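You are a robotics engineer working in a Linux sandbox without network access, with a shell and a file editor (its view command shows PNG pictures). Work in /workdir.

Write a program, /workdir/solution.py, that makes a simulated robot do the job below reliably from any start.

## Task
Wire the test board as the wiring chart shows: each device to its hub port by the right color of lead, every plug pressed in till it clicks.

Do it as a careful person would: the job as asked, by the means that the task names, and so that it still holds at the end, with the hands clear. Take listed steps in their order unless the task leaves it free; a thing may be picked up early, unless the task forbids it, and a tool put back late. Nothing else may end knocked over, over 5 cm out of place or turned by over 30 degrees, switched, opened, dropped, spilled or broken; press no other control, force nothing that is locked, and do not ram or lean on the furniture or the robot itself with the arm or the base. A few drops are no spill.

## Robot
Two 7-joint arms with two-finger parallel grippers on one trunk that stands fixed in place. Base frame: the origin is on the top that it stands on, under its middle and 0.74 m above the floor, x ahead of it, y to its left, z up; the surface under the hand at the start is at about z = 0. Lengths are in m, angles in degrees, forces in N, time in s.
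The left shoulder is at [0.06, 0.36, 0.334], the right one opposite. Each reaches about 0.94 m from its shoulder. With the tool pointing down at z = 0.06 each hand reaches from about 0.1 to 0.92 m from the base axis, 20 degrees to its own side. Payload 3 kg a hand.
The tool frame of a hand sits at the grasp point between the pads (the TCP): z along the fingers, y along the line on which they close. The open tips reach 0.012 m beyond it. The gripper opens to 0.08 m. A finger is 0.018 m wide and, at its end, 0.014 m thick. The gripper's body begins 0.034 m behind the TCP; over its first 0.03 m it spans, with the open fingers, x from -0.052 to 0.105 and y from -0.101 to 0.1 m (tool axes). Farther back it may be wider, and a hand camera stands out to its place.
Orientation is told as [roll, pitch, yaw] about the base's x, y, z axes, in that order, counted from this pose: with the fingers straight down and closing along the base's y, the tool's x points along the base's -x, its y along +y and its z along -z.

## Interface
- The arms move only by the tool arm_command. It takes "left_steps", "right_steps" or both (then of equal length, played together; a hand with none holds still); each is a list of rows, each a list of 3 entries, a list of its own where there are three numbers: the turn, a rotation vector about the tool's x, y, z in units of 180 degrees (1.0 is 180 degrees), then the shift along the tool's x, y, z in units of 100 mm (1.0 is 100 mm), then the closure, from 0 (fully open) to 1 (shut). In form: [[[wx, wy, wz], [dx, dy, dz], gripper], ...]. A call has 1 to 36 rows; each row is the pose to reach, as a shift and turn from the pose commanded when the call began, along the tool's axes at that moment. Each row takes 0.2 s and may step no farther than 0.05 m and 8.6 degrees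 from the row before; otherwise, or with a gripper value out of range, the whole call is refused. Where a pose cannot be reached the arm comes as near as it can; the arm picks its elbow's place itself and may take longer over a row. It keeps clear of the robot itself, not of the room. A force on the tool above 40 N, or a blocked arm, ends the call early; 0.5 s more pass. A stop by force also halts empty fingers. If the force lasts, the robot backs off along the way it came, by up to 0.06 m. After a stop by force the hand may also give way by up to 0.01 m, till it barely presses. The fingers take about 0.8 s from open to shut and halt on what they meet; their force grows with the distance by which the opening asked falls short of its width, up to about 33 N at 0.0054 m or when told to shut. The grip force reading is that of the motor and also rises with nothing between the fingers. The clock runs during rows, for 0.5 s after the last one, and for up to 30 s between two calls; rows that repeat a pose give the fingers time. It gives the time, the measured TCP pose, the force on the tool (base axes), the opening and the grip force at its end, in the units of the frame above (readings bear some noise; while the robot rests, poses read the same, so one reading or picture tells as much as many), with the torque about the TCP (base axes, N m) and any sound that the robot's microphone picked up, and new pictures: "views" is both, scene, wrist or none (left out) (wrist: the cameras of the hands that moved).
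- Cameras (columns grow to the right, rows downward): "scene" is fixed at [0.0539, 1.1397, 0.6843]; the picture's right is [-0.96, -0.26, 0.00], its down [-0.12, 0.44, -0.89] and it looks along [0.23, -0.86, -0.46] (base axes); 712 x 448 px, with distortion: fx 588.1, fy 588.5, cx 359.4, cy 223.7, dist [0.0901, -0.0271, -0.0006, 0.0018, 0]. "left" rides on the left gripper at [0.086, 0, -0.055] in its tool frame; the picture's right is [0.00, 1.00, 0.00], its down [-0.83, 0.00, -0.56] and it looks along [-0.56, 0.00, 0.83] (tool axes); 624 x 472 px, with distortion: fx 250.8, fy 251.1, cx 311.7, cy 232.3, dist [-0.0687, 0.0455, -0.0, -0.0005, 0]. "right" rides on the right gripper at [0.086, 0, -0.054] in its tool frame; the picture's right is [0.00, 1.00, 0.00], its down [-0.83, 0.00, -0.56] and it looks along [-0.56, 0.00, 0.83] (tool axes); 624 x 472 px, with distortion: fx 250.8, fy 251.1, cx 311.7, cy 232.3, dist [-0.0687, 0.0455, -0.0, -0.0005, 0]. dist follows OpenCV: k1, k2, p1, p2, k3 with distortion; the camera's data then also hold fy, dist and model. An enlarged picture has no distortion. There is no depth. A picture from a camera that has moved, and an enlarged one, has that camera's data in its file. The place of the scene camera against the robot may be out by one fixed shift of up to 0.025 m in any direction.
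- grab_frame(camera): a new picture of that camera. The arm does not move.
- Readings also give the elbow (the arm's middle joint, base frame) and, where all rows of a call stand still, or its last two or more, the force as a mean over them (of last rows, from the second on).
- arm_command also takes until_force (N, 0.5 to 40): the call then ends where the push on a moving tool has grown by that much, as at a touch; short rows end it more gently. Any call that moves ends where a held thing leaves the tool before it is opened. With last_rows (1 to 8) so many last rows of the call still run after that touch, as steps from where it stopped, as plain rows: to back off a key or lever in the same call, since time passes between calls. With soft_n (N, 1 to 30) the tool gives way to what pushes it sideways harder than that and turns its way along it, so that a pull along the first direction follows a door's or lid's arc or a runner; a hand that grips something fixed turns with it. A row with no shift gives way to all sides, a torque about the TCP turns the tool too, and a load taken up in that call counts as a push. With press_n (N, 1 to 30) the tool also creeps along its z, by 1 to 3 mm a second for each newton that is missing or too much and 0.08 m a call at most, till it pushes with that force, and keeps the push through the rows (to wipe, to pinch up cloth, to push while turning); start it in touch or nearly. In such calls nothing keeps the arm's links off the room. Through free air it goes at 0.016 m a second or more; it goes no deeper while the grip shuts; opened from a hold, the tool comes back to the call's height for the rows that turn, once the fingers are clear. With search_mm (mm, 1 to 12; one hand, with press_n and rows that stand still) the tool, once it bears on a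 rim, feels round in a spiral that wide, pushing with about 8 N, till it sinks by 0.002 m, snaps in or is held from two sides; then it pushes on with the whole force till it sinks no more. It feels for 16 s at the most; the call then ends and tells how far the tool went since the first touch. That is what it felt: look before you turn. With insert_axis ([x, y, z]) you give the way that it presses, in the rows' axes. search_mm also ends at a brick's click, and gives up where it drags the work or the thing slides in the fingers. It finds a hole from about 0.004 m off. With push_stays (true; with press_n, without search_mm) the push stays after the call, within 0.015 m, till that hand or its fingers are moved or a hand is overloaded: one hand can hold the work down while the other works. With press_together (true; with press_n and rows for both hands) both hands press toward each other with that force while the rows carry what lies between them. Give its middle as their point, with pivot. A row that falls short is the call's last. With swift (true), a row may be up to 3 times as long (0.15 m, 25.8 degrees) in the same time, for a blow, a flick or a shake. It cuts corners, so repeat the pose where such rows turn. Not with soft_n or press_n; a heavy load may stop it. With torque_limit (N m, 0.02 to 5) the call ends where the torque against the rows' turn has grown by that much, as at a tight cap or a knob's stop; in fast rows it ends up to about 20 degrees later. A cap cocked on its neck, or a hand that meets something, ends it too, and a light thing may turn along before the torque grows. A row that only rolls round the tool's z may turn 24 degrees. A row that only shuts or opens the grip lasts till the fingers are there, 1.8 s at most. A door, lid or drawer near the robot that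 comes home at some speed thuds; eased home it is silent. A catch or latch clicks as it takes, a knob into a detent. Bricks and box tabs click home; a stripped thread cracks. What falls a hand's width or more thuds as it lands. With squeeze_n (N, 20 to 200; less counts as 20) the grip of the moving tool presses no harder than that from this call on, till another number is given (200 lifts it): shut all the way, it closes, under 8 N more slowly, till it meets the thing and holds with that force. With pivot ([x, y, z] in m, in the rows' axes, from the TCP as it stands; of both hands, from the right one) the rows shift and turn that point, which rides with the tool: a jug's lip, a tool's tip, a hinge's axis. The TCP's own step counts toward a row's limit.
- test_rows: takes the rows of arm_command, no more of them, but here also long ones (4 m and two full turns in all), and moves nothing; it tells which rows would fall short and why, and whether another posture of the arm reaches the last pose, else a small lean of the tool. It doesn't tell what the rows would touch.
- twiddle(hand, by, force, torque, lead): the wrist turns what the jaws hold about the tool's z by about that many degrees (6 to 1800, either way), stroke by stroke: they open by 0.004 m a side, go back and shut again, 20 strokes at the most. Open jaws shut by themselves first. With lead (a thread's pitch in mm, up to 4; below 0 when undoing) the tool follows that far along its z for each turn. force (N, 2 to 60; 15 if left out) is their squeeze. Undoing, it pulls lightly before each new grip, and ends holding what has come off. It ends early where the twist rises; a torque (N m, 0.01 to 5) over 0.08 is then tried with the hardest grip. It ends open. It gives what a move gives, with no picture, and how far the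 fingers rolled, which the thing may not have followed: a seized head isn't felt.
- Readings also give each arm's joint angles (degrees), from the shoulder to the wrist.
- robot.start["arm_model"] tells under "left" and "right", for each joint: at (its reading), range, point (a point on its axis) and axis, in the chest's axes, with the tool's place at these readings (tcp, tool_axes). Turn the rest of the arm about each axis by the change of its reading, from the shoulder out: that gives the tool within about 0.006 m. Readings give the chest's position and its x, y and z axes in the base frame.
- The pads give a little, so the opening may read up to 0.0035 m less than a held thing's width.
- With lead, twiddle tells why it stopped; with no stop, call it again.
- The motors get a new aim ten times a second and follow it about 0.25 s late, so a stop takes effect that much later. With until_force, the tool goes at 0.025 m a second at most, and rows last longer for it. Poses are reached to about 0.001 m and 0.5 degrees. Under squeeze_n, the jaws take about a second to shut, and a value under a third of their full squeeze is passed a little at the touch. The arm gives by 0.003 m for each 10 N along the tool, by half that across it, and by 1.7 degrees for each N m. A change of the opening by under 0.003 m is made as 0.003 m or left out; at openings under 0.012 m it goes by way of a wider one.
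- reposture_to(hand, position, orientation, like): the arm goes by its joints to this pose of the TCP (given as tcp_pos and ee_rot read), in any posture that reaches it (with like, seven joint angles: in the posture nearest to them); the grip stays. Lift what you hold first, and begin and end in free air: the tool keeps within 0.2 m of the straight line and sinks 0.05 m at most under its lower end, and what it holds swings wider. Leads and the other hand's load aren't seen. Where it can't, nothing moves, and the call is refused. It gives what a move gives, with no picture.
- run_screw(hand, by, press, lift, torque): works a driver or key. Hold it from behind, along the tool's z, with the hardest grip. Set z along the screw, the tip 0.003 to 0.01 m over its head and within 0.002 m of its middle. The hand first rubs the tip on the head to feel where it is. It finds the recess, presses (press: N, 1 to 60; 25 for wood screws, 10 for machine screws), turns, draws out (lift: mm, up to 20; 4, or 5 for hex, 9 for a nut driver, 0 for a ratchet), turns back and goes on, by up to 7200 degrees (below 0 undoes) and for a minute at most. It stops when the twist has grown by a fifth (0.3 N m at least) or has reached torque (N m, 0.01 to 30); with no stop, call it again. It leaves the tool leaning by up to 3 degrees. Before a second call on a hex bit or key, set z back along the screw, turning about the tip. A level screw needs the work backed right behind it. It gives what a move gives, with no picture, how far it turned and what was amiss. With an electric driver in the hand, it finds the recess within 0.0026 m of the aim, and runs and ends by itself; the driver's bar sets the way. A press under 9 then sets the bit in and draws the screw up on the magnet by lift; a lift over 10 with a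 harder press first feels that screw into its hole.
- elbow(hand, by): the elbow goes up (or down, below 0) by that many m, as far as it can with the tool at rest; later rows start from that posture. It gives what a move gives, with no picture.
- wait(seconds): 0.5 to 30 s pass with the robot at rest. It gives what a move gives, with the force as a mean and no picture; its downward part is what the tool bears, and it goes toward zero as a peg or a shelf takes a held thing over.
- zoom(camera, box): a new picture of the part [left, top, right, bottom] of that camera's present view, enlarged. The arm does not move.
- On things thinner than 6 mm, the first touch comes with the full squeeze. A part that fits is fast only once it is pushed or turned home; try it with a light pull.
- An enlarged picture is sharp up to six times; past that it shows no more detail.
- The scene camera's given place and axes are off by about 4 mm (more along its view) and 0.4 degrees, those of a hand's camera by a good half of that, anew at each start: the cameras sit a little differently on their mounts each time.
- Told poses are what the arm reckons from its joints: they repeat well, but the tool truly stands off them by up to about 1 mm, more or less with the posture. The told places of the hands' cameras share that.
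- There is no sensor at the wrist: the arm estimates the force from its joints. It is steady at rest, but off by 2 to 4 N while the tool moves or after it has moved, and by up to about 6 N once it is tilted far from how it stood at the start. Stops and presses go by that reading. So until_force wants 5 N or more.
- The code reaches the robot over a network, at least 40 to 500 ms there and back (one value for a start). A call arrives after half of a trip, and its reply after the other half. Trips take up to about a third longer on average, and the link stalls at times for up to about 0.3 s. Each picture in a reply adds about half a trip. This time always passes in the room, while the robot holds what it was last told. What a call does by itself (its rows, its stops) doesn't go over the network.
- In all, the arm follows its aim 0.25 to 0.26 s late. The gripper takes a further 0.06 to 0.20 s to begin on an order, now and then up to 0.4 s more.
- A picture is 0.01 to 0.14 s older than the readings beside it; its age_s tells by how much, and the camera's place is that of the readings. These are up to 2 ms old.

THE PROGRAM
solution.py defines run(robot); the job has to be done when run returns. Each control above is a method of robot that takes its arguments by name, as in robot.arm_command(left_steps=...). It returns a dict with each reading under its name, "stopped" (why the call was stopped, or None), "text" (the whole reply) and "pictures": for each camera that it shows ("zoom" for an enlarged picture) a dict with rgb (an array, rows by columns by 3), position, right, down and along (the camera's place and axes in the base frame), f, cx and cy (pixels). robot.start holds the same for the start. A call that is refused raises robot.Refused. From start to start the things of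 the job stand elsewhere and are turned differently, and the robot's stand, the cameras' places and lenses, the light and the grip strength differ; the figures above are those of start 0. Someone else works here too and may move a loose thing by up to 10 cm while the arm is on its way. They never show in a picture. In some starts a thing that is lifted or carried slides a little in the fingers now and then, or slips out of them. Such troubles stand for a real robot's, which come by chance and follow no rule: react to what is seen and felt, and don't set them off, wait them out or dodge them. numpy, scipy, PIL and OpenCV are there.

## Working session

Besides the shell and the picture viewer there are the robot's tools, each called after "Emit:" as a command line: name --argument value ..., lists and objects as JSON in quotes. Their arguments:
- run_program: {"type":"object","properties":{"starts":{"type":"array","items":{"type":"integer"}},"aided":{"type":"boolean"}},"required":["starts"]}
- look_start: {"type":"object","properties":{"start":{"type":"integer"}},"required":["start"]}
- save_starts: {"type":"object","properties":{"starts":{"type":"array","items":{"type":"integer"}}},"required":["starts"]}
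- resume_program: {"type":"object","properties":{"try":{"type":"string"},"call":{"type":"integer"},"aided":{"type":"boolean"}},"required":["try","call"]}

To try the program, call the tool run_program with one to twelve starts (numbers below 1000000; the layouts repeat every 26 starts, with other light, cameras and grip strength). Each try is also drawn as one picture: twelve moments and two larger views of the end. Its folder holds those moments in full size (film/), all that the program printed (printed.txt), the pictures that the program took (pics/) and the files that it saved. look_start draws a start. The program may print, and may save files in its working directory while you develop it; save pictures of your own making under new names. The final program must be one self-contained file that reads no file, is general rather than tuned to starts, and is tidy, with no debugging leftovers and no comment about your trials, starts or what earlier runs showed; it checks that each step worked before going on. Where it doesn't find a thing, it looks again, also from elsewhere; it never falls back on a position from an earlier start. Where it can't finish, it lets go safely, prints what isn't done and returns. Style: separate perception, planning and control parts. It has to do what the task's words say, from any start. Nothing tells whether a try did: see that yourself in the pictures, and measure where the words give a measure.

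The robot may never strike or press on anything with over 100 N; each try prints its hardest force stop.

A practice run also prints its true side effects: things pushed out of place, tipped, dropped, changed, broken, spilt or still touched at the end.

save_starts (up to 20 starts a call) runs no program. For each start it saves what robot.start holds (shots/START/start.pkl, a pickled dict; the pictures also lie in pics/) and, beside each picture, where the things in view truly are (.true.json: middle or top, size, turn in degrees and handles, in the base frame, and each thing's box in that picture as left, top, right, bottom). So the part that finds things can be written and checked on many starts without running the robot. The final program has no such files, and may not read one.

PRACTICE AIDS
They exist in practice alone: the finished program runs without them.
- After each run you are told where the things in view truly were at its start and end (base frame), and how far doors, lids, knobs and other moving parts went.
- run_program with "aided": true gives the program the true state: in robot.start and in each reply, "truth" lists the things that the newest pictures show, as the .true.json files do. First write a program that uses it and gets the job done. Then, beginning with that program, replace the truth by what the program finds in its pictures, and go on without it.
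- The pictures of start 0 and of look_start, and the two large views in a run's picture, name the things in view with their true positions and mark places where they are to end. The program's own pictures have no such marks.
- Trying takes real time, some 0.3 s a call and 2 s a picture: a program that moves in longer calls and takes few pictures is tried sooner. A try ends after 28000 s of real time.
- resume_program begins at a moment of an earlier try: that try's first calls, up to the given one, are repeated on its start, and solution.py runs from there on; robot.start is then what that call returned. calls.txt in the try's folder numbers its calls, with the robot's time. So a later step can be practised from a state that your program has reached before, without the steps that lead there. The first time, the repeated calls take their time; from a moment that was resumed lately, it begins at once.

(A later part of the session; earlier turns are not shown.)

```bash
cd /workdir && sed -n 303,346p src/f_control.py; cat src/d_planning.py
```

```text
                    return options[0], seen
            self.move_straight(hand, backed_off(grasp.pose, PICK_STANDOFF))
        raise Trouble(f"the {colour} plug could not be made out well enough")

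    def grip(self, hand, plug, behind_tip):
        """Shut the fingers on a plug, and note how it must lie between them."""
        self.rig.set_fingers(hand, 0.0)
        if self.rig.gap(hand) < 0.01:
            raise Trouble(f"the {hand} hand missed the {self.wire.colour} plug")
        self.held[hand] = between_pads(plug.seen_from(self.rig.pose(hand)), behind_tip)

    def let_go(self, hand, opening, distance):
        self.held.pop(hand, None)
        self.rig.set_fingers(hand, opening)
        self.move_straight(hand, backed_off(self.rig.pose(hand), distance), 0.02)

    def measure_held(self, hand, second_view=None, trusted=False):
        """Look how the plug lies in a hand.  Returns that hand's picture."""
        pictures = [self.look(hand)] + ([] if second_view is None else [second_view])
        self.check_grips()
        pose = self.rig.pose(hand)
        plug = fit_held_plug(pictures, self.wire.colour, self.held[hand].placed(pose), pose, trusted)
        dev_plug(self, "held " + hand, self.wire.colour, plug, pose)  # DEV
        if plug.match < 0.5:
            raise Trouble(f"the {self.wire.colour} plug cannot be made out in the {hand} hand")
        self.held[hand] = plug.seen_from(pose)
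        return pictures[0]

    def pick(self, grasp, plug, any_way):
        """Pick a plug up from the bench."""
        hand, colour = grasp.hand, self.wire.colour
        try:
            grasp, plug = self.approach(grasp, plug, any_way)
        finally:
            self.bench.attempts.append(grasp)
        self.rig.set_fingers(hand, grasp.opening)
        self.move_straight(hand, backed_off(grasp.pose, 0.02))
        self.move_straight(hand, grasp.pose, stride=0.005, until_force=9)
        self.bench.loose[colour], self.bench.cables[colour] = [], np.zeros((0, 3))
        self.grip(hand, plug, BODY_MIDDLE if any_way else NUT_GRIP)
        self.move_straight(hand, backed_off(grasp.pose, 0.012), 0.02)
        if self.rig.gap(hand) > 2 * PLUG_RADIUS + 0.0015:
            self.let_go(hand, grasp.opening, PICK_STANDOFF)
            raise Trouble(f"the {hand} hand took hold of more than the {colour} plug")


# ======================================================================================
# Planning: the arms' kinematics, what is in the way, and the choice of poses and routes
# ======================================================================================

class Arm:
    """One arm's kinematics, and its shape as balls (x, y, z, radius).  The left arm mirrors the right one."""

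    # Per joint (modified Denavit-Hartenberg): length, offset, twist.
    LINKS = ((0, 0.333, 0), (0, 0, -90), (0, 0.316, 90), (0.0825, 0, 90), (-0.0825, 0.384, -90), (0, 0, 90), (0.088, 0, 90))
    FOOT = np.array([[0, 0, 0.02, 0.078], [0, 0, 0.09, 0.07], [0, 0, 0.16, 0.062], [0, 0, 0.23, 0.062],
                     [-0.07, 0.03, 0.03, 0.075], [-0.07, -0.03, 0.03, 0.075]])
    KEEP_OUT = balls(np.outer(np.arange(0, 0.26, 0.03), UP), 0.106)  # the robot keeps the other arm out of this
    # Per ball: the frame that it rides on (7 is the tool's), its place there and its radius.
    UPPER_ARM = ((0, 0, -0.07, 0, 0.06), (0, 0, 0, 0, 0.065), (1, 0, 0, 0.07, 0.06), (1, 0, -0.1, 0, 0.06),
                 (1, 0, -0.17, 0, 0.06), (2, 0, 0, -0.08, 0.06), (2, 0.08, 0.05, 0, 0.06), (3, 0, 0, 0.05, 0.06))
    FOREARM = ((3, -0.08, 0.08, 0, 0.06), (4, 0, 0, -0.23, 0.06), (4, 0, 0.05, -0.17, 0.05), (4, 0, 0.085, -0.09, 0.035))
    WRIST = ((4, 0, 0.075, 0, 0.055), (5, 0, 0, 0.005, 0.055), (5, 0.088, 0.03, 0, 0.05), (5, 0.088, -0.02, 0, 0.05),
             (6, 0, 0, 0.075, 0.048), (6, 0.05, 0.05, 0.085, 0.028))
    HAND = (tuple((7, 0, y, z, 0.029) for y in np.linspace(-0.076, 0.076, 6) for z in (-0.061, -0.08))
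            + ((7, -0.036, 0, -0.05, 0.019), (7, -0.036, 0, -0.072, 0.019), (7, 0.05, 0, -0.095, 0.017),
               (7, 0.093, 0, -0.065, 0.019)))
    SHAPE = np.array(UPPER_ARM + FOREARM + WRIST + HAND)
    NEAR_SHOULDER, FROM_WRIST = len(UPPER_ARM), len(UPPER_ARM + FOREARM)

    def __init__(self, hand, start):
        model = start["arm_model"][hand]
        mirror = 1 if hand == "right" else -1
        self.signs = np.array([mirror, 1, mirror, -1, mirror, -1, mirror])
        self.zeros = np.array([0, 0, 0, 0, 0, 180, 45 * mirror])
        self.low, self.high = np.array(model["range"], float).T
        self.base = np.add(start["chest position"], model["point"][0]) - self.LINKS[0][1] * UP
        self.flange = pose_of(turn(UP, 180 - 45 * mirror), 0.207 * UP)
        self.foot, self.keep_out = self.FOOT + np.append(self.base, 0), self.KEEP_OUT + np.append(self.base, 0)
        self.centres = self.SHAPE[:, 1:4] * np.where(np.isin(self.SHAPE[:, :1], (1, 3, 5)), [1, 1, mirror], [1, mirror, 1])

    def frames(self, joints):
        """The frames of the seven joints and of the tool, for each row of joint angles."""
        angles = np.radians(np.atleast_2d(joints) * self.signs + self.zeros)
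        frame, frames = pose_of(np.eye(3), self.base), []
        for (length, offset, twist), cos, sin in zip(self.LINKS, np.cos(angles).T, np.sin(angles).T):
            spin = np.tile(np.eye(4), (len(angles), 1, 1))
            spin[:, 0, 0], spin[:, 0, 1], spin[:, 1, 0], spin[:, 1, 1], spin[:, 2, 3] = cos, -sin, sin, cos, offset
            cos, sin = np.cos(np.radians(twist)), np.sin(np.radians(twist))
            frame = frame @ np.array([[1, 0, 0, length], [0, cos, -sin, 0], [0, sin, cos, 0], [0, 0, 0, 1]]) @ spin
            frames.append(frame)
        return np.stack(frames + [frame @ self.flange], axis=1)

    def tool(self, joints):
        poses = self.frames(joints)[:, 7]
        return poses if np.ndim(joints) == 2 else poses[0]

    def balls(self, joints):
        frames = self.frames(joints)[:, self.SHAPE[:, 0].astype(int)]
        centres = np.einsum("nkij,kj->nki", frames[..., :3, :3], self.centres) + frames[..., :3, 3]
        return np.concatenate([centres, np.broadcast_to(self.SHAPE[:, 4:], (*centres.shape[:2], 1))], axis=-1)

    def sweep(self, start, goal, stride=0.025, degrees=6):
        """The tool's poses, a stride apart, while the joints go evenly from start to goal."""
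        poses = self.tool(np.linspace(start, goal, 11))
        steps = [pose_step(a, b) for a, b in zip(poses, poses[1:])]
        most = max(max(np.degrees(np.linalg.norm(spin)) / degrees, np.linalg.norm(shift) / stride) for spin, shift in steps)
        return self.tool(np.linspace(start, goal, int(10 * most) + 2))[1:]

    def solve(self, poses, seeds, rounds=25):
        """Joint angles for tool poses, with joint 3 kept as in the seed; and which are reached."""
        joints, free = np.array(seeds, float), [0, 1, 3, 4, 5, 6]
        for _ in range(rounds):
            frames = self.frames(joints)
            tool = frames[:, 7]
            spin = Rotation.from_matrix(poses[:, :3, :3] @ tool[:, :3, :3].swapaxes(1, 2)).as_rotvec()
            error = np.hstack([poses[:, :3, 3] - tool[:, :3, 3], 0.3 * spin])
            axes = frames[:, free][..., :3, 2] * self.signs[free, None]
            levers = tool[:, None, :3, 3] - frames[:, free][..., :3, 3]
            slopes = np.concatenate([np.cross(axes, levers), 0.3 * axes], axis=2)
            step = np.linalg.solve(slopes @ slopes.swapaxes(1, 2) + 1e-4 * np.eye(6), slopes @ error[..., None])[..., 0]
            joints[:, free] += np.degrees(step) / np.maximum(np.abs(step).max(axis=1, keepdims=True) / 0.4, 1)
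            joints = np.clip(joints, self.low + 3, self.high - 3)
        return joints, np.linalg.norm(error, axis=1) < 0.0005

    def postures(self, poses, swivels=(0,)):
        """Elbow-up postures that reach the poses: the index of each one's pose, and its joints."""
        index, swivel, wrap = (grid.ravel() for grid in np.meshgrid(np.arange(len(poses)), swivels, (-90, 90)))
        poses = np.asarray(poses)[index]
        outward = poses[:, :3, 3] - 0.2 * poses[:, :3, 2] - self.base
        seeds = np.tile([0.0, 10, 0, 120, 0, 50, 0], (len(index), 1))
        seeds[:, 0] = self.signs[0] * np.degrees(np.arctan2(outward[:, 1], outward[:, 0])) - swivel
        seeds[:, 2] = swivel
        twist = Rotation.from_matrix(self.tool(seeds)[:, :3, :3].swapaxes(1, 2) @ poses[:, :3, :3]).as_quat()
        roll = self.signs[6] * 2 * np.degrees(np.arctan2(twist[:, 2], twist[:, 3]))
        middle = (self.low[6] + self.high[6]) / 2 + wrap / 3
        seeds[:, 6] = np.clip((roll - middle + 180) % 360 - 180 + middle, self.low[6] + 5, self.high[6] - 5)
        _, distinct = np.unique(np.column_stack([index, np.round(seeds)]), axis=0, return_index=True)
        joints, reached = self.solve(poses[distinct], seeds[distinct])
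        return index[distinct][reached], joints[reached]

    def strain(self, joints):
        """A cost that grows near the joints' limits and with a folded or stretched arm."""
        room = np.minimum(joints - self.low, self.high - joints)
        elbow, wrist = joints[..., 3], joints[..., 5]
        return (np.sum(np.maximum(1 - room / 22, 0) ** 2, axis=-1) * 3 + np.maximum((elbow - 148) / 10, 0) ** 2
                + np.maximum((50 - elbow) / 20, 0) ** 2 + np.maximum((15 - wrist) / 12, 0) ** 2
                + np.abs(joints[..., 2]) / 100 + (joints[..., 4] / 130) ** 2)


def finger_balls(opening):
    return np.array([[0, side * (opening / 2 + out), z, radius] for side in (-1, 1) for out, z, radius in
                     ((0.007, 0.003, 0.009), (0.009, -0.010, 0.0105), (0.012, -0.024, 0.0125))])


def carried(poses, shape):
    """Balls given in tool axes, for each of the tool's poses."""
    centres = shape[:, :3] @ poses[:, :3, :3].swapaxes(1, 2) + poses[:, None, :3, 3]
    return np.concatenate([centres, np.broadcast_to(shape[:, 3:], (len(poses), len(shape), 1))], axis=-1)


def gap_between(a, b):
    """The least distance between two sets of balls."""
    if a.shape[-2] == 0 or b.shape[-2] == 0:
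        return np.full(a.shape[:-2], np.inf)
    p, q = a[..., :3], b[..., :3]
    squares = np.sum(p * p, -1)[..., None] + np.sum(q * q, -1)[..., None, :] - 2 * p @ q.swapaxes(-1, -2)
    return np.min(np.sqrt(np.maximum(squares, 0)) - a[..., 3:] - b[..., None, :, 3], axis=(-1, -2))


def box_distance(points, boxes, rounded=False):
    """The distance to the nearest of the boxes, or of the upright cylinders that fit into them."""
    low, high = np.moveaxis(np.array(boxes), 1, 0)
    offsets = np.abs(points[..., None, :] - (low + high) / 2)
    if rounded:
        offsets[..., 0], offsets[..., 1] = np.linalg.norm(offsets[..., :2], axis=-1), 0
    outside = offsets - (high - low) / 2
    return np.min(np.linalg.norm(np.maximum(outside, 0), axis=-1) + np.minimum(outside.max(axis=-1), 0), axis=-1)


class Bench:
    """What is known of the bench and of the things on it."""

    WALL = 0.77
    TOP = ((-0.05, -0.62), (0.74, 0.62))
    POST = np.array([[0.03, 0, 0.02, 0.052], [0.03, 0, 0.1, 0.05], [0.02, 0, 0.19, 0.04], [0.0, 0, 0.27, 0.04],
                     [-0.03, 0, 0.35, 0.04], [-0.05, 0, 0.43, 0.04], [-0.07, 0, 0.51, 0.04]])

    def __init__(self):
        self.board = None
        self.chart = None
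        self.bins = np.zeros((0, 3))
        self.seated = {}  # hole -> colour
        self.attempts = []  # the grasps that were tried so far
        self.loose = {colour: [] for colour in LEAD_HUES}
        self.cables = {colour: np.zeros((0, 3)) for colour in LEAD_HUES}

    def seated_plug(self, hole):
        return Plug(self.board.holes[hole] - PIN_LENGTH * UP, -UP)

    def cable_exit(self, hole):
        return self.seated_plug(hole).at(PLUG_LENGTH)

    def has_room_for(self, points):
        """Whether points lie over the bench top, and not where the bins stand."""
        on_top = np.all((points[..., :2] > self.TOP[0]) & (points[..., :2] < self.TOP[1]), axis=-1)
        return on_top & (gap_between(balls(flat(points), 0)[:, None], balls(flat(self.bins), 0)) > 0.02).reshape(on_top.shape)

    def height_under(self, points):
        """The height of the table, or of the board, under each of the points."""
        local = unplace(self.board.pose, points)[..., None, :2]
        low, high = np.moveaxis(np.array(Board.BLOCKS), 1, 0)
        over = np.all((local >= low[:, :2]) & (local <= high[:, :2]), axis=-1)
        return np.max(over * (high[:, 2] + Board.FACE_HEIGHT), axis=-1)

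    def arches(self):
        """Balls around where the cables of finished leads stand."""
        ends = [[self.cable_exit(hole) for hole in self.seated if self.seated[hole] == colour] for colour in LEAD_HUES]
        tops = [a + share * (b - a) + 0.025 * UP for a, b in (pair for pair in ends if len(pair) == 2)
                for share in (0.05, 0.5, 0.95)]
        return balls(tops, 0.04)

    def holes_at_risk(self, wire, wires):
        """How many holes of the other wires lie where this one's cable may come down: beside its middle."""
        ends = self.board.holes[self.board.holes_of(wire)]
        dips = ends.mean(axis=0) + np.outer([-0.04, 0.04], np.cross(UP, unit(ends[1] - ends[0])))
        return sum(np.linalg.norm(dips - self.board.holes[hole], axis=1).min() < 0.022
                   for other in wires if other is not wire for hole in self.board.holes_of(other))

    def clearance(self, shape):
        """The least distance from each set of balls to anything firm, the table aside."""
        points, radii = shape[..., :3], shape[..., 3]
        distances = [self.WALL - points[..., 0]]
        if self.board is not None:
            local = unplace(self.board.pose, points)
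            distances += [box_distance(local, Board.BLOCKS), box_distance(local, Board.KNOBS, rounded=True)]
        if self.chart is not None:
            x, y, z = np.moveaxis(unplace(self.chart.pose, points), -1, 0)
            outside = np.stack([(Chart.LEAN * z - Chart.HALF_DEPTH - x) / np.hypot(1, Chart.LEAN),
                                np.abs(y) - Chart.HALF_WIDTH, z - Chart.HEIGHT])
            distances.append(np.maximum(outside.max(axis=0), np.linalg.norm(np.maximum(outside[:2], 0), axis=0) - 1e-3))
        firm = np.vstack([self.POST, balls(self.bins, 0.025)] + [self.seated_plug(hole).balls() for hole in self.seated])
        return np.minimum(np.min(np.min(distances, axis=0) - radii, axis=-1), gap_between(shape, firm))
```

```bash
cd /workdir && cat src/e_planner.py
```

```text
OPEN, WIDE, NARROW = 0.074, 0.036, 0.024  # openings of the fingers
NUT_GRIP, BODY_GRIP = 0.011, 0.035  # how far behind its tip the two hands hold a plug
PICK_STANDOFF, TAKE_STANDOFF, HOLE_STANDOFF = 0.12, 0.07, 0.06
WATCHING = pose_of(turn([0, 1, 0], 20), [-0.075, 0.0, -0.04])  # from the pose for a catch to a level view of the plug
TETHER = 0.22  # how far a hand may take a plug from the cable exit of its mate
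PARKED = np.array([-47.0, -40, 0, 120, 0, 100, -45])
SWAP_COST = 7  # of passing a lead to the other hand first, in the units of Reach.cost
UPRIGHT = Plug(BODY_GRIP * UP, UP)  # the two ways to hold a plug, in tool axes
BY_NUT = Plug(NUT_GRIP * SIDEWAYS + 0.003 * UP, SIDEWAYS)


@dataclass
class Reach:
    """A way for an arm to reach a pose; it goes the last stretch straight, from `ready`."""
    hand: str
    pose: np.ndarray
    joints: np.ndarray
    ready: np.ndarray
    cost: float
    choice: int  # which of the poses on offer it is
    opening: float


@dataclass
class Escort:
    """A way to bring a plug down while the other hand minds its mate, which it caught hanging."""
    cost: float
    catching: Reach
    path: np.ndarray  # postures, from the one for the catch on
    end: Reach


@dataclass
class Load:
    """What a hand carries: a plug in tool axes, with the rest of its lead hanging or tied."""
    plug: Plug
    hanging: bool = False
    anchor: np.ndarray = None

    @property
    def tail_side(self):
        """Toward which side of the tool's x the cable leaves the hand."""
        return 1 if self.plug.axis[0] < -0.3 else -1

    def hanging_nut(self, poses):
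        """Where the nut of the other plug hangs, for one tool pose or for several."""
        rotation, position = poses[..., :3, :3], poses[..., :3, 3]
        bend = angle_between(rotation @ self.plug.axis, UP)[..., None] / 180
        drop = CABLE_LENGTH + PLUG_LENGTH - NUT_GRIP - 0.043 * bend ** 1.5
        return position + rotation @ self.plug.at(PLUG_LENGTH) + 0.04 * bend * self.tail_side * flat(rotation[..., 0]) - drop * UP

    def balls(self, poses):
        """Balls around the rest of the lead, for each of the tool's poses."""
        ends = self.hanging_nut(poses) if self.hanging else np.tile(self.anchor, (len(poses), 1))
        rears = poses[:, :3, 3] + poses[:, :3, :3] @ self.plug.at(PLUG_LENGTH)
        centres = rears[:, None] + np.array([0.35, 0.55, 0.77, 1.0])[:, None] * (ends - rears)[:, None]
        return np.concatenate([centres, np.full((*centres.shape[:2], 1), 0.025)], axis=-1)


def is_held_by_nut(held):
    """Whether a plug lies across the fingers with its body free for the other hand."""
    return -35 < np.degrees(np.arctan2(held.axis[2], held.axis[0])) < 22 and 0.003 < held.tip @ held.axis < 0.0215


def is_held_upright(held):
    """Whether a plug points along the fingers and stands out far enough to be pressed in."""
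    return angle_between(held.axis, UP) < 22 and 0.026 < held.tip @ held.axis < 0.046


def has_free_nut(held):
    """Whether a plug stands out far enough from the fingers for the other hand to take it by its nut."""
    return angle_between(held.axis, UP) < 40 and held.tip @ held.axis > 0.028


def taking_pose(plug, giver_pose):
    """Where a hand must be to take a plug over from behind, with its camera toward the giver."""
    fingers = giver_pose[:3, 2]
    along = unit(plug.axis - max(plug.axis @ fingers - 0.05, 0) * fingers)
    grip = max(BODY_GRIP, (plug.tip - giver_pose[:3, 3]) @ plug.axis + 0.0225)
    return pose_of(axes_from(along, -fingers), plug.at(grip))


def nut_pose(plug, holder_pose):
    """Where a hand must be to take a plug by its nut from a hand that holds it upright."""
    fingers = -holder_pose[:3, 0]
    grip = min(NUT_GRIP, (plug.tip - holder_pose[:3, 3]) @ plug.axis - 0.0225)
    return pose_of(axes_from(fingers, plug.axis), plug.at(grip) - 0.003 * fingers)


def pose_for(held, plug, side):
    """The tool pose that brings a held plug to a place, with the tool's x toward `side`."""
    rotation = axes_from(plug.axis, side) @ axes_from(held.axis, [1, 0, 0]).T
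    return pose_of(rotation, plug.tip - rotation @ held.tip)


class Planner:
    def __init__(self, start, bench):
        self.arms = {hand: Arm(hand, start) for hand in HANDS}
        self.bench = bench

    def shape(self, hand, joints, opening=WIDE):
        arm, joints = self.arms[hand], np.atleast_2d(joints)
        return np.concatenate([arm.balls(joints), carried(arm.tool(joints), finger_balls(opening))], axis=1)

    def clearance(self, hand, joints, other_joints=PARKED, opening=WIDE, load=None):
        """For each posture, how far the arm and its load keep from the bench and the robot."""
        arm, other = self.arms[hand], self.arms[OTHER[hand]]
        shape, tool = self.shape(hand, joints, opening), arm.tool(joints)
        robot = np.vstack([other.foot, other.keep_out, self.shape(OTHER[hand], other_joints)[0]])
        gaps = [np.min((shape[..., 2] - shape[..., 3])[:, :len(Arm.SHAPE)], axis=1)]
        if load is not None:
            shape = np.concatenate([shape, carried(tool, load.plug.balls())], axis=1)
        if load is not None and load.hanging:
            lead = load.balls(tool)
            gaps += [gap_between(lead, self.bench.arches()) + 0.01, lead[:, -1, 2] - 0.03]
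            shape = np.concatenate([shape, lead], axis=1)
        outer = shape[:, Arm.FROM_WRIST:]
        gaps += [self.bench.clearance(shape[:, 3:]), gap_between(shape[:, 3:], robot), gap_between(outer, arm.foot),
                 gap_between(outer, shape[:, :Arm.NEAR_SHOULDER])]
        return np.min(gaps, axis=0)

    def reaches(self, hand, poses, costs, standoff=0.0, least=0.02, opening=WIDE, load=None, swivels=(0,), other=PARKED):
        """The ways to reach any of the poses, the best first.

        Each begins at the standoff: a distance back along the tool, or a pose in the tool's axes.
        """
        arm, poses = self.arms[hand], np.reshape(poses, (-1, 4, 4))
        index, joints = arm.postures(poses, swivels)
        if len(index) == 0:
            return []
        ready, reached = arm.solve(poses[index] @ (standoff if np.ndim(standoff) else backed_off(np.eye(4), standoff)), joints, 8)
        near, far = (self.clearance(hand, posture, other, opening, load) for posture in (joints, ready))
        cost = (np.broadcast_to(costs, len(poses))[index] + np.maximum(arm.strain(joints), arm.strain(ready))
                + 2 * np.maximum(1 - (np.minimum(near, far) - least) / 0.015, 0) ** 2)
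        usable = reached & (np.minimum(near, far) >= least) & (np.abs(ready - joints).max(axis=1) < 45)
        return [Reach(hand, poses[index[i]], joints[i], ready[i], cost[i], index[i], opening) for i in np.argsort(cost) if usable[i]]

    def route(self, hand, start, goal, other_joints, load=None, other_load=None):
        """Postures that lead from start to goal when the joints go evenly from each to the next."""
        arm, cables = self.arms[hand], self.bench.arches()
        if other_load is not None:
            cables = np.vstack([cables, other_load.balls(self.arms[OTHER[hand]].tool(other_joints[None]))[0]])
        shares = np.linspace(0, 1, 33)[:, None]
        even, swell = start + shares * (goal - start), np.sin(np.pi * shares)
        ends = arm.tool(even[[0, -1]])[:, :3, 3]
        least = min(0.015, self.clearance(hand, even[[0, -1]], other_joints, load=load).min() - 0.004)

        def cost(path):
            tool = arm.tool(path)[:, :3, 3]
            gaps = self.clearance(hand, path, other_joints, load=load)
            stretch = np.zeros(len(path)) if load is None or load.anchor is None else np.linalg.norm(tool - load.anchor, axis=1)
            if (gaps.min() < least or stretch.max() > max(TETHER, stretch[0], stretch[-1]) + 0.01
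                    or tool[:, 2].min() < min(0.1, ends[:, 2].min() - 0.005) or np.abs(tool[:, 1]).max() > 0.68):
                return np.inf
            brushes = gap_between(self.shape(hand, path)[:, Arm.NEAR_SHOULDER:], cables)
            return (np.linalg.norm(np.diff(tool, axis=0), axis=1).sum() + np.abs(np.diff(path, axis=0)).max(axis=1).sum() / 500
                    + 3 * np.mean(np.maximum(1 - gaps / 0.05, 0) ** 2) + np.mean(np.maximum(0.5 - brushes / 0.04, 0)))

        paths = [even]
        for bulge in product((0, 0.08), (0,), (0, 0.06, 0.14)):
            poses = arm.tool(even)
            poses[:, :3, 3] = ends[0] + shares * (ends[1] - ends[0]) + swell * bulge
            path, reached = arm.solve(poses, even, 10)
            if reached[1:-1].all() and np.abs(np.diff(path, axis=0)).max() < 20:
                paths.append(np.vstack([start, path[1:-1], goal]))
        costs = [cost(path) for path in paths]
        dice = np.random.default_rng(0)
        while len(paths) < 300 and (np.isinf(min(costs)) or 10 < len(paths) < 40):
            detour = dice.normal(0, 8 + len(paths) / 10, 7) * [1, 1, 0.5, 1, 1, 1, 1] * swell ** dice.uniform(0.6, 1.4)
            paths.append(np.clip(even + detour, np.minimum(arm.low + 3, even), np.maximum(arm.high - 3, even)))
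            costs.append(cost(paths[-1]))
        if np.isinf(min(costs)):
            raise Trouble(f"no clear route for the {hand} arm")
        path = paths[int(np.argmin(costs))]
        return self.corners(hand, path, np.clip(0.4 * self.clearance(hand, path, other_joints, load=load), 0.004, 0.05 if load is None else 0.02))

    def corners(self, hand, path, leeway):
        """As few of a path's postures as keep the arm within the leeway of that path."""
        arm, kept = self.arms[hand], [0]
        centres, tool = arm.balls(path)[..., :3], arm.tool(path)[:, :3, 3]
        while kept[-1] < len(path) - 1:
            first = kept[-1]
            for last in range(len(path) - 1, first, -1):
                part, count = slice(first, last + 1), last - first + 1
                off = np.linalg.norm(arm.balls(np.linspace(path[first], path[last], count))[..., :3] - centres[part], axis=2)
                bow = np.linalg.norm(np.linspace(tool[first], tool[last], count) - tool[part], axis=1).max()
                sag = min(tool[first, 2], tool[last, 2]) - tool[part, 2].min()
                if np.all(off.max(axis=1) <= leeway[part]) and bow < 0.12 and sag < 0.02:
                    break
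            kept.append(last)
        return path[kept[1:]]

    def pinch(self, rotation, point, openings, obstacles, cables):
        """The best way for fingers turned like this to shut on a point: cost, pose and opening."""
        options = [(np.inf, None, None)]
        for opening, aside, cost in openings:
            swept = box_grid([-0.01, -opening / 2 - 0.015, 0.012], [0.01, opening / 2 + 0.015, 0.012], 0.007)
            pose = pose_of(rotation, point + aside * rotation[:, 1] - 0.006 * rotation[:, 2])
            tips = place(pose, swept)
            lack = np.max(self.bench.height_under(tips) + 0.0015 - tips[:, 2])
            snags = gap_between(balls(place(pose, swept * [0.6, 0.85, 0.5]), 0.005), cables) < 0
            pose = shifted(pose, max(lack + 0.003 * snags, 0) * UP)
            fingers = carried(pose[None], finger_balls(opening))
            room, depth = gap_between(fingers, obstacles)[0], unplace(pose, point)[2]
            if room > -0.004 and depth < 0.0115 and self.bench.clearance(fingers)[0] > 0.001:
                options.append((cost + 4 * snags + max(1 - room / 0.004, 0) * 2 + max(depth - 0.008, 0) * 500, pose, opening))
            if options[-1][0] < 0.5:
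                break
        return min(options, key=lambda option: option[0])

    def grasps(self, hand, plug, any_way=False):
        """Ways to pick a plug up by its nut, the best first.  With any_way, by its body and from all sides."""
        bench = self.bench
        obstacles = np.vstack([np.zeros((0, 4))] + [other.balls() for plugs in bench.loose.values() for other in plugs
                                                    if np.linalg.norm(other.middle - plug.middle) > 0.01])
        cables = np.vstack(list(bench.cables.values()))
        cables = balls(cables[np.linalg.norm(cables - plug.middle, axis=1) < 0.08], CABLE_RADIUS)
        point, dip = plug.at(BODY_MIDDLE if any_way else NUT_GRIP), angle_between(plug.axis, UP) - 90
        skews = np.add.outer((0, 180), (0, -25, 25, -50, 50)).ravel() if any_way else (0, -14, 14, -28, 28, -42, 42)
        turns = []
        for skew, lean, roll in product(skews, (0, 11, 22, 33, -6, -14), (0, -8, 8)):
            pitch = dip * np.cos(np.radians(skew)) - lean
            cost = (pitch / (20 if pitch < 0 or any_way else 6)) ** 2 + abs((skew + 90) % 180 - 90) / 7 + abs(roll) / 8
            if -30 < pitch < 17:
                rotation = axes_from(-UP, turn(UP, skew) @ plug.axis) @ turn([0, 1, 0], -lean) @ turn(SIDEWAYS, roll)
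                turns.append((cost, np.radians(skew), rotation))
        turns.sort(key=lambda option: option[0])
        found = []
        for first in range(0, len(turns), 16):
            if found and found[0].cost < turns[first][0]:
                break
            options = []
            for cost, skew, rotation in turns[first:first + 16]:
                extra = 2 * (0.009 * abs(np.tan(skew)) + PLUG_RADIUS / abs(np.cos(skew)) - PLUG_RADIUS)
                openings = [(WIDE + extra, 0, 0)] + [(NARROW + extra, aside, 0.5 + 200 * abs(aside)) for aside in (0, 0.003, -0.003)]
                more, pose, opening = self.pinch(rotation, point, openings, obstacles, cables)
                if pose is not None:
                    options.append((cost + more + self.bad_luck(hand, pose), pose, opening))
            if options:
                costs, poses, openings = zip(*options)
                found += [replace(reach, opening=openings[reach.choice]) for reach in
                          self.reaches(hand, poses, costs, PICK_STANDOFF, 0.001, 2 * PLUG_RADIUS, swivels=(0, -30, 30))]
                found.sort(key=lambda reach: reach.cost)
        return found

    def bad_luck(self, hand, pose):
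        """A cost for grasps like those that were tried before."""
        return sum(2 + 3 * (np.linalg.norm(pose_step(tried.pose, pose)[0]) < 0.2) for tried in self.bench.attempts
                   if tried.hand == hand and np.linalg.norm(tried.pose[:3, 3] - pose[:3, 3]) < 0.015)

    def lifts(self, hand, joints, load):
        """Postures in which a lead that was picked up hangs free."""
        pose = self.arms[hand].tool(joints)
        inward = unit(flat(self.bench.board.middle - pose[:3, 3]))
        steps = list(product((0, 0.06, 0.12, 0.2), (0, 0.06, 0.12), (0.41, 0.47, 0.55)))
        poses = [pose_of(pose[:3, :3], flat(pose[:3, 3]) + inward * a + [b, 0, z]) for a, b, z in steps]
        found = self.reaches(hand, poses, [10 * (a + b + z) for a, b, z in steps], load=load, swivels=(joints[2],))
        return [reach for reach in found if abs(reach.joints[6] - joints[6]) < 100]

    def handovers(self, giver, start, load):
        """Pairs of reaches that bring the two hands together in a V, the best first."""
        taker, board = OTHER[giver], self.bench.board
        across = np.array([0.0, 1.0 if taker == "left" else -1.0, 0.0])
        if load.anchor is None:
            places = [np.array(place_) for place_ in product((0.32, 0.4), (-0.06, 0.0, 0.06), (0.48, 0.57))]
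        else:
            aims = product((0.0, 0.3, 0.6), (-0.35, 0.0, 0.35), (1.0,))
            places = [load.anchor + (TETHER - 0.015) * unit(aim) for aim in aims]
        poses, costs = [], []
        for position, swing, lean, slope in product(places, (-25, 0, 25), (0, 18, 36), (32, 45, 58)):
            frame = turn(UP, swing) @ turn([0, 1, 0], lean)
            axis = frame @ (-np.cos(np.radians(slope)) * across - np.sin(np.radians(slope)) * UP)
            fingers = axes_from(axis, frame @ -UP)
            rotation = fingers @ axes_from(load.plug.axis, UP).T
            pose = pose_of(rotation, position)
            hang = -UP if load.anchor is None else unit(load.anchor - place(pose, load.plug.at(PLUG_LENGTH + 0.03)))
            poses.append(pose)
            costs.append((fingers[:, 1] @ hang / 0.25) ** 2 + max(hang @ axis - 0.75, 0) * 6
                         + np.linalg.norm(position - board.middle) * 2)
        givings = self.reaches(giver, poses, costs, TAKE_STANDOFF, 0.025, load=load)
        givings = sorted(givings, key=lambda reach: reach.cost + np.abs(reach.joints - start).max() / 200)[:150]
        takings = [taking_pose(load.plug.placed(giving.pose), giving.pose) for giving in givings]
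        pairs = []
        for taking in self.reaches(taker, takings, 0.0, TAKE_STANDOFF, 0.025) if takings else []:
            giving = givings[taking.choice]
            a, b = self.shape(giver, giving.joints), self.shape(taker, taking.joints)
            gap = min(gap_between(a[:, :-len(Arm.HAND) - 6], b)[0], gap_between(a, b[:, :-len(Arm.HAND) - 6])[0])
            brush = gap_between(np.concatenate([a, b], axis=1), self.bench.arches())[0]
            if gap > 0.02:
                pairs.append((giving.cost + taking.cost + max(1 - brush / 0.03, 0), giving, taking))
        return [pair[1:] for pair in sorted(pairs, key=lambda pair: pair[0])]

    def hand_backs(self, giver, taker_start, load):
        """Pairs of reaches for a handover the other way round: from an upright grip to one on the nut."""
        return [pair[::-1] for pair in self.handovers(OTHER[giver], taker_start, replace(load, plug=BY_NUT))]

    def insertions(self, hand, hole, toward, held=UPRIGHT):
        """Ways to press a held plug into a hole with its cable leaving about `toward` a point."""
        seat = self.bench.seated_plug(hole)
        sides = [heading(self.bench.board.yaw + yaw) for yaw in range(0, 360, 15)]
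        turns = np.array([0.0 if toward is None else angle_between(-side, flat(toward - seat.tip)) for side in sides])
        poses = np.array([pose_for(held, seat, side) for side in sides])
        return self.reaches(hand, poses[turns < 115], (turns[turns < 115] / 22) ** 2, HOLE_STANDOFF, 0.002, NARROW)

    def sweep(self, hand, joints, hole, seat, held, cable):
        """Level shifts from a hole between which a held pin can push a cable off it; None if there are none."""
        arm, options = self.arms[hand], []
        distances = np.linalg.norm(cable, axis=1)
        near = cable[distances < max(distances.min(), 0.0045) + 0.005]
        for yaw, back, on in product(range(0, 360, 20), (0.008, 0.012, 0.016), (0.008, 0.014, 0.02)):
            way = heading(self.bench.board.yaw + yaw)
            free = np.linalg.norm(cable + back * way, axis=1).min()
            swept = np.mean((np.abs(near @ np.cross(UP, way)) < 0.005) & (near @ way > -back))
            options.append((2 * max(1 - free / 0.008, 0) ** 2 * 4 - swept - 60 * on - 80 * np.mean(near @ way), -back * way, on * way))
        options = sorted(options, key=lambda option: option[0])
        poses = np.array([shifted(seat, shift + (PIN_LENGTH + 0.002) * UP) for _, *shifts in options for shift in shifts])
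        postures, reached = arm.solve(poses, np.tile(joints, (len(poses), 1)))
        body = carried(poses, held.balls()[1:])
        room = np.minimum(self.clearance(hand, postures, opening=0.014), self.bench.clearance(body))
        usable = (reached & (room > 0.002)).reshape(-1, 2).all(axis=1)
        return next((option[1:] for option, good in zip(options, usable) if good), None)

    def retreat(self, hand, joints, other_joints):
        """A pose to which an empty hand can back off from where it is close to something, or None."""
        arm, pose = self.arms[hand], self.arms[hand].tool(joints)
        near_hand = gap_between(self.shape(hand, joints), self.shape(OTHER[hand], other_joints)[0])[0] < 0.06
        if not near_hand and pose[2, 3] > 0.25:
            return None
        poses = np.array([backed_off(pose, 0.07), backed_off(pose, 0.04), shifted(pose, 0.06 * UP)])
        postures, reached = arm.solve(poses, np.tile(joints, (len(poses), 1)))
        room = self.clearance(hand, np.vstack([joints, postures]), other_joints)
        return next((pose for pose, good in zip(poses, reached & (room[1:] > min(room[0], 0.01))) if good), None)

    def catchings(self, hand, beside):
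        """Ways to take a hanging plug by its nut, a little above and to one side of a point."""
        outward = -90 if hand == "right" else 90
        options = list(product(outward + np.arange(-90, 91, 15), (-40, -20, 0, 20, 40), (0.13, 0.155)))
        poses = [pose_of(axes_from(-heading(yaw + skew), -UP), beside + 0.13 * heading(yaw) + rise * UP) for yaw, skew, rise in options]
        costs = [(skew / 40) ** 2 + 20 * (rise - 0.13) for _, skew, rise in options]
        found = self.reaches(hand, poses, costs, WATCHING, 0.012, OPEN, swivels=(0, -30, 30))
        for reach in found:
            brush = gap_between(self.shape(hand, [reach.joints, reach.ready]), self.bench.arches()).min()
            reach.cost += max(-brush / 0.015, 0)
        return sorted(found, key=lambda reach: reach.cost)

    def escort(self, ends, held):
        """The best way to one of these reaches, all for the same spot, with a lead that hangs."""
        if not ends:
            return None
        hand, spot, load = ends[0].hand, ends[0].pose[:3, 3], Load(held)
        arm, best = self.arms[hand], None
        pairs = [(catching.cost + end.cost + (off / 30) ** 2, catching, end)
                 for catching, end in product(self.catchings(OTHER[hand], spot)[:60], ends)
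                 if (off := angle_between(flat(catching.pose[:3, 3] - spot), load.tail_side * end.pose[:3, 0])) < 50]
        for cost, catching, end in sorted(pairs, key=lambda pair: pair[0])[:60]:
            if best is not None and cost > best.cost:
                break
            last = backed_off(end.pose, HOLE_STANDOFF)
            lift = catching.pose[:3, 3] - load.hanging_nut(last)
            poses = np.array([shifted(last, lift * [aside, aside, up]) for aside, up in ((1, 1), (0.3, 0.8), (0, 0.55), (0, 0.3))])
            path, reached = arm.solve(poses, np.tile(end.ready, (len(poses), 1)))
            path = np.vstack([path, end.ready])
            if not reached.all() or np.abs(np.diff(path, axis=0)).max() > 50:
                continue
            shapes = self.shape(hand, np.vstack([path, end.joints]))
            room = min(*(gap_between(shapes, other).min() for other in self.shape(OTHER[hand], [catching.joints, catching.ready])),
                       self.clearance(hand, path, catching.joints).min() + 0.01)
            cost += arm.strain(path).max() / 2 + 2 * max(1 - room / 0.05, 0)
            if room > 0.025 and (best is None or cost < best.cost):
                best = Escort(cost, catching, path, end)
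        return best

    def swap(self, hand, held):
        """An escort that ends in free air, so that the lead can be left to the other hand."""
        escorts = []
        for y in (-0.06, 0.0, 0.06):
            poses = [pose_of(axes_from(-UP, heading(yaw)), [0.3, y, 0.28]) for yaw in range(0, 360, 15)]
            escorts.append(self.escort(self.reaches(hand, poses, 0.0, HOLE_STANDOFF), held))
        return min(filter(None, escorts), key=lambda escort: escort.cost, default=None)

    def wiring(self, hand, holes, seated_hole=None, held=UPRIGHT):
        """What it costs a hand to fill a lead's open holes, the one to begin with, and its escort or insertion."""
        options = [(np.inf, None, None)]
        if seated_hole is not None:
            insertions = self.insertions(hand, holes[0], self.bench.cable_exit(seated_hole), held)
            options += [(insertion.cost, holes[0], insertion) for insertion in insertions]
        else:
            for first, second in (holes, holes[::-1]):
                later = self.insertions(hand, second, self.bench.cable_exit(first))
                escort = self.escort(self.insertions(hand, first, None, held), held) if later else None
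                options += [(escort.cost + later[0].cost, first, escort)] if escort else []
        return min(options, key=lambda option: option[0])

    def layings(self, hand, load):
        """Ways to lay a held plug down where either hand can pick it up again, the best first."""
        bench = self.bench
        others = np.vstack([balls(points, 0) for points in bench.cables.values()]
                           + [plug.balls() for plugs in bench.loose.values() for plug in plugs])
        pitch = np.degrees(np.arctan2(load.plug.axis[2], abs(load.plug.axis[0]))) * -load.tail_side
        poses, costs = [], []
        for x, y, yaw in product((0.13, 0.16, 0.33, 0.42), np.arange(-0.36, 0.37, 0.04), range(0, 360, 30)):
            pose = pose_of(axes_from(-UP, heading(yaw)) @ turn([0, 1, 0], np.clip(pitch, -15, 15)), [x, y, 0.0])
            pose = shifted(pose, max(0.018, 0.012 - load.plug.placed(pose).at(np.array([0, PLUG_LENGTH]))[:, 2].min()) * UP)
            tail = load.tail_side * heading(yaw)
            toward = tail if load.anchor is None else flat(load.anchor - pose[:3, 3])
            if load.anchor is None or (np.linalg.norm(toward) < TETHER and angle_between(tail, toward) < 70):
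                plug = load.plug.placed(pose).balls()
                poses.append(pose)
                costs.append(4 * max(1 - gap_between(plug, others) / 0.06, 0) + 4 * max(1 - bench.clearance(plug) / 0.06, 0)
                             + 4 * max(1 - bench.clearance(balls(pose[:3, 3] - 0.09 * tail + 0.065 * UP, 0.02)) / 0.03, 0)
                             + 5 * abs(y) + (tail @ unit(flat(bench.board.middle - pose[:3, 3])) < 0.3) * 2)
        best = np.argsort(costs)[:80]
        return self.reaches(hand, np.array(poses)[best], np.array(costs)[best], 0.08, 0.004) if poses else []
```

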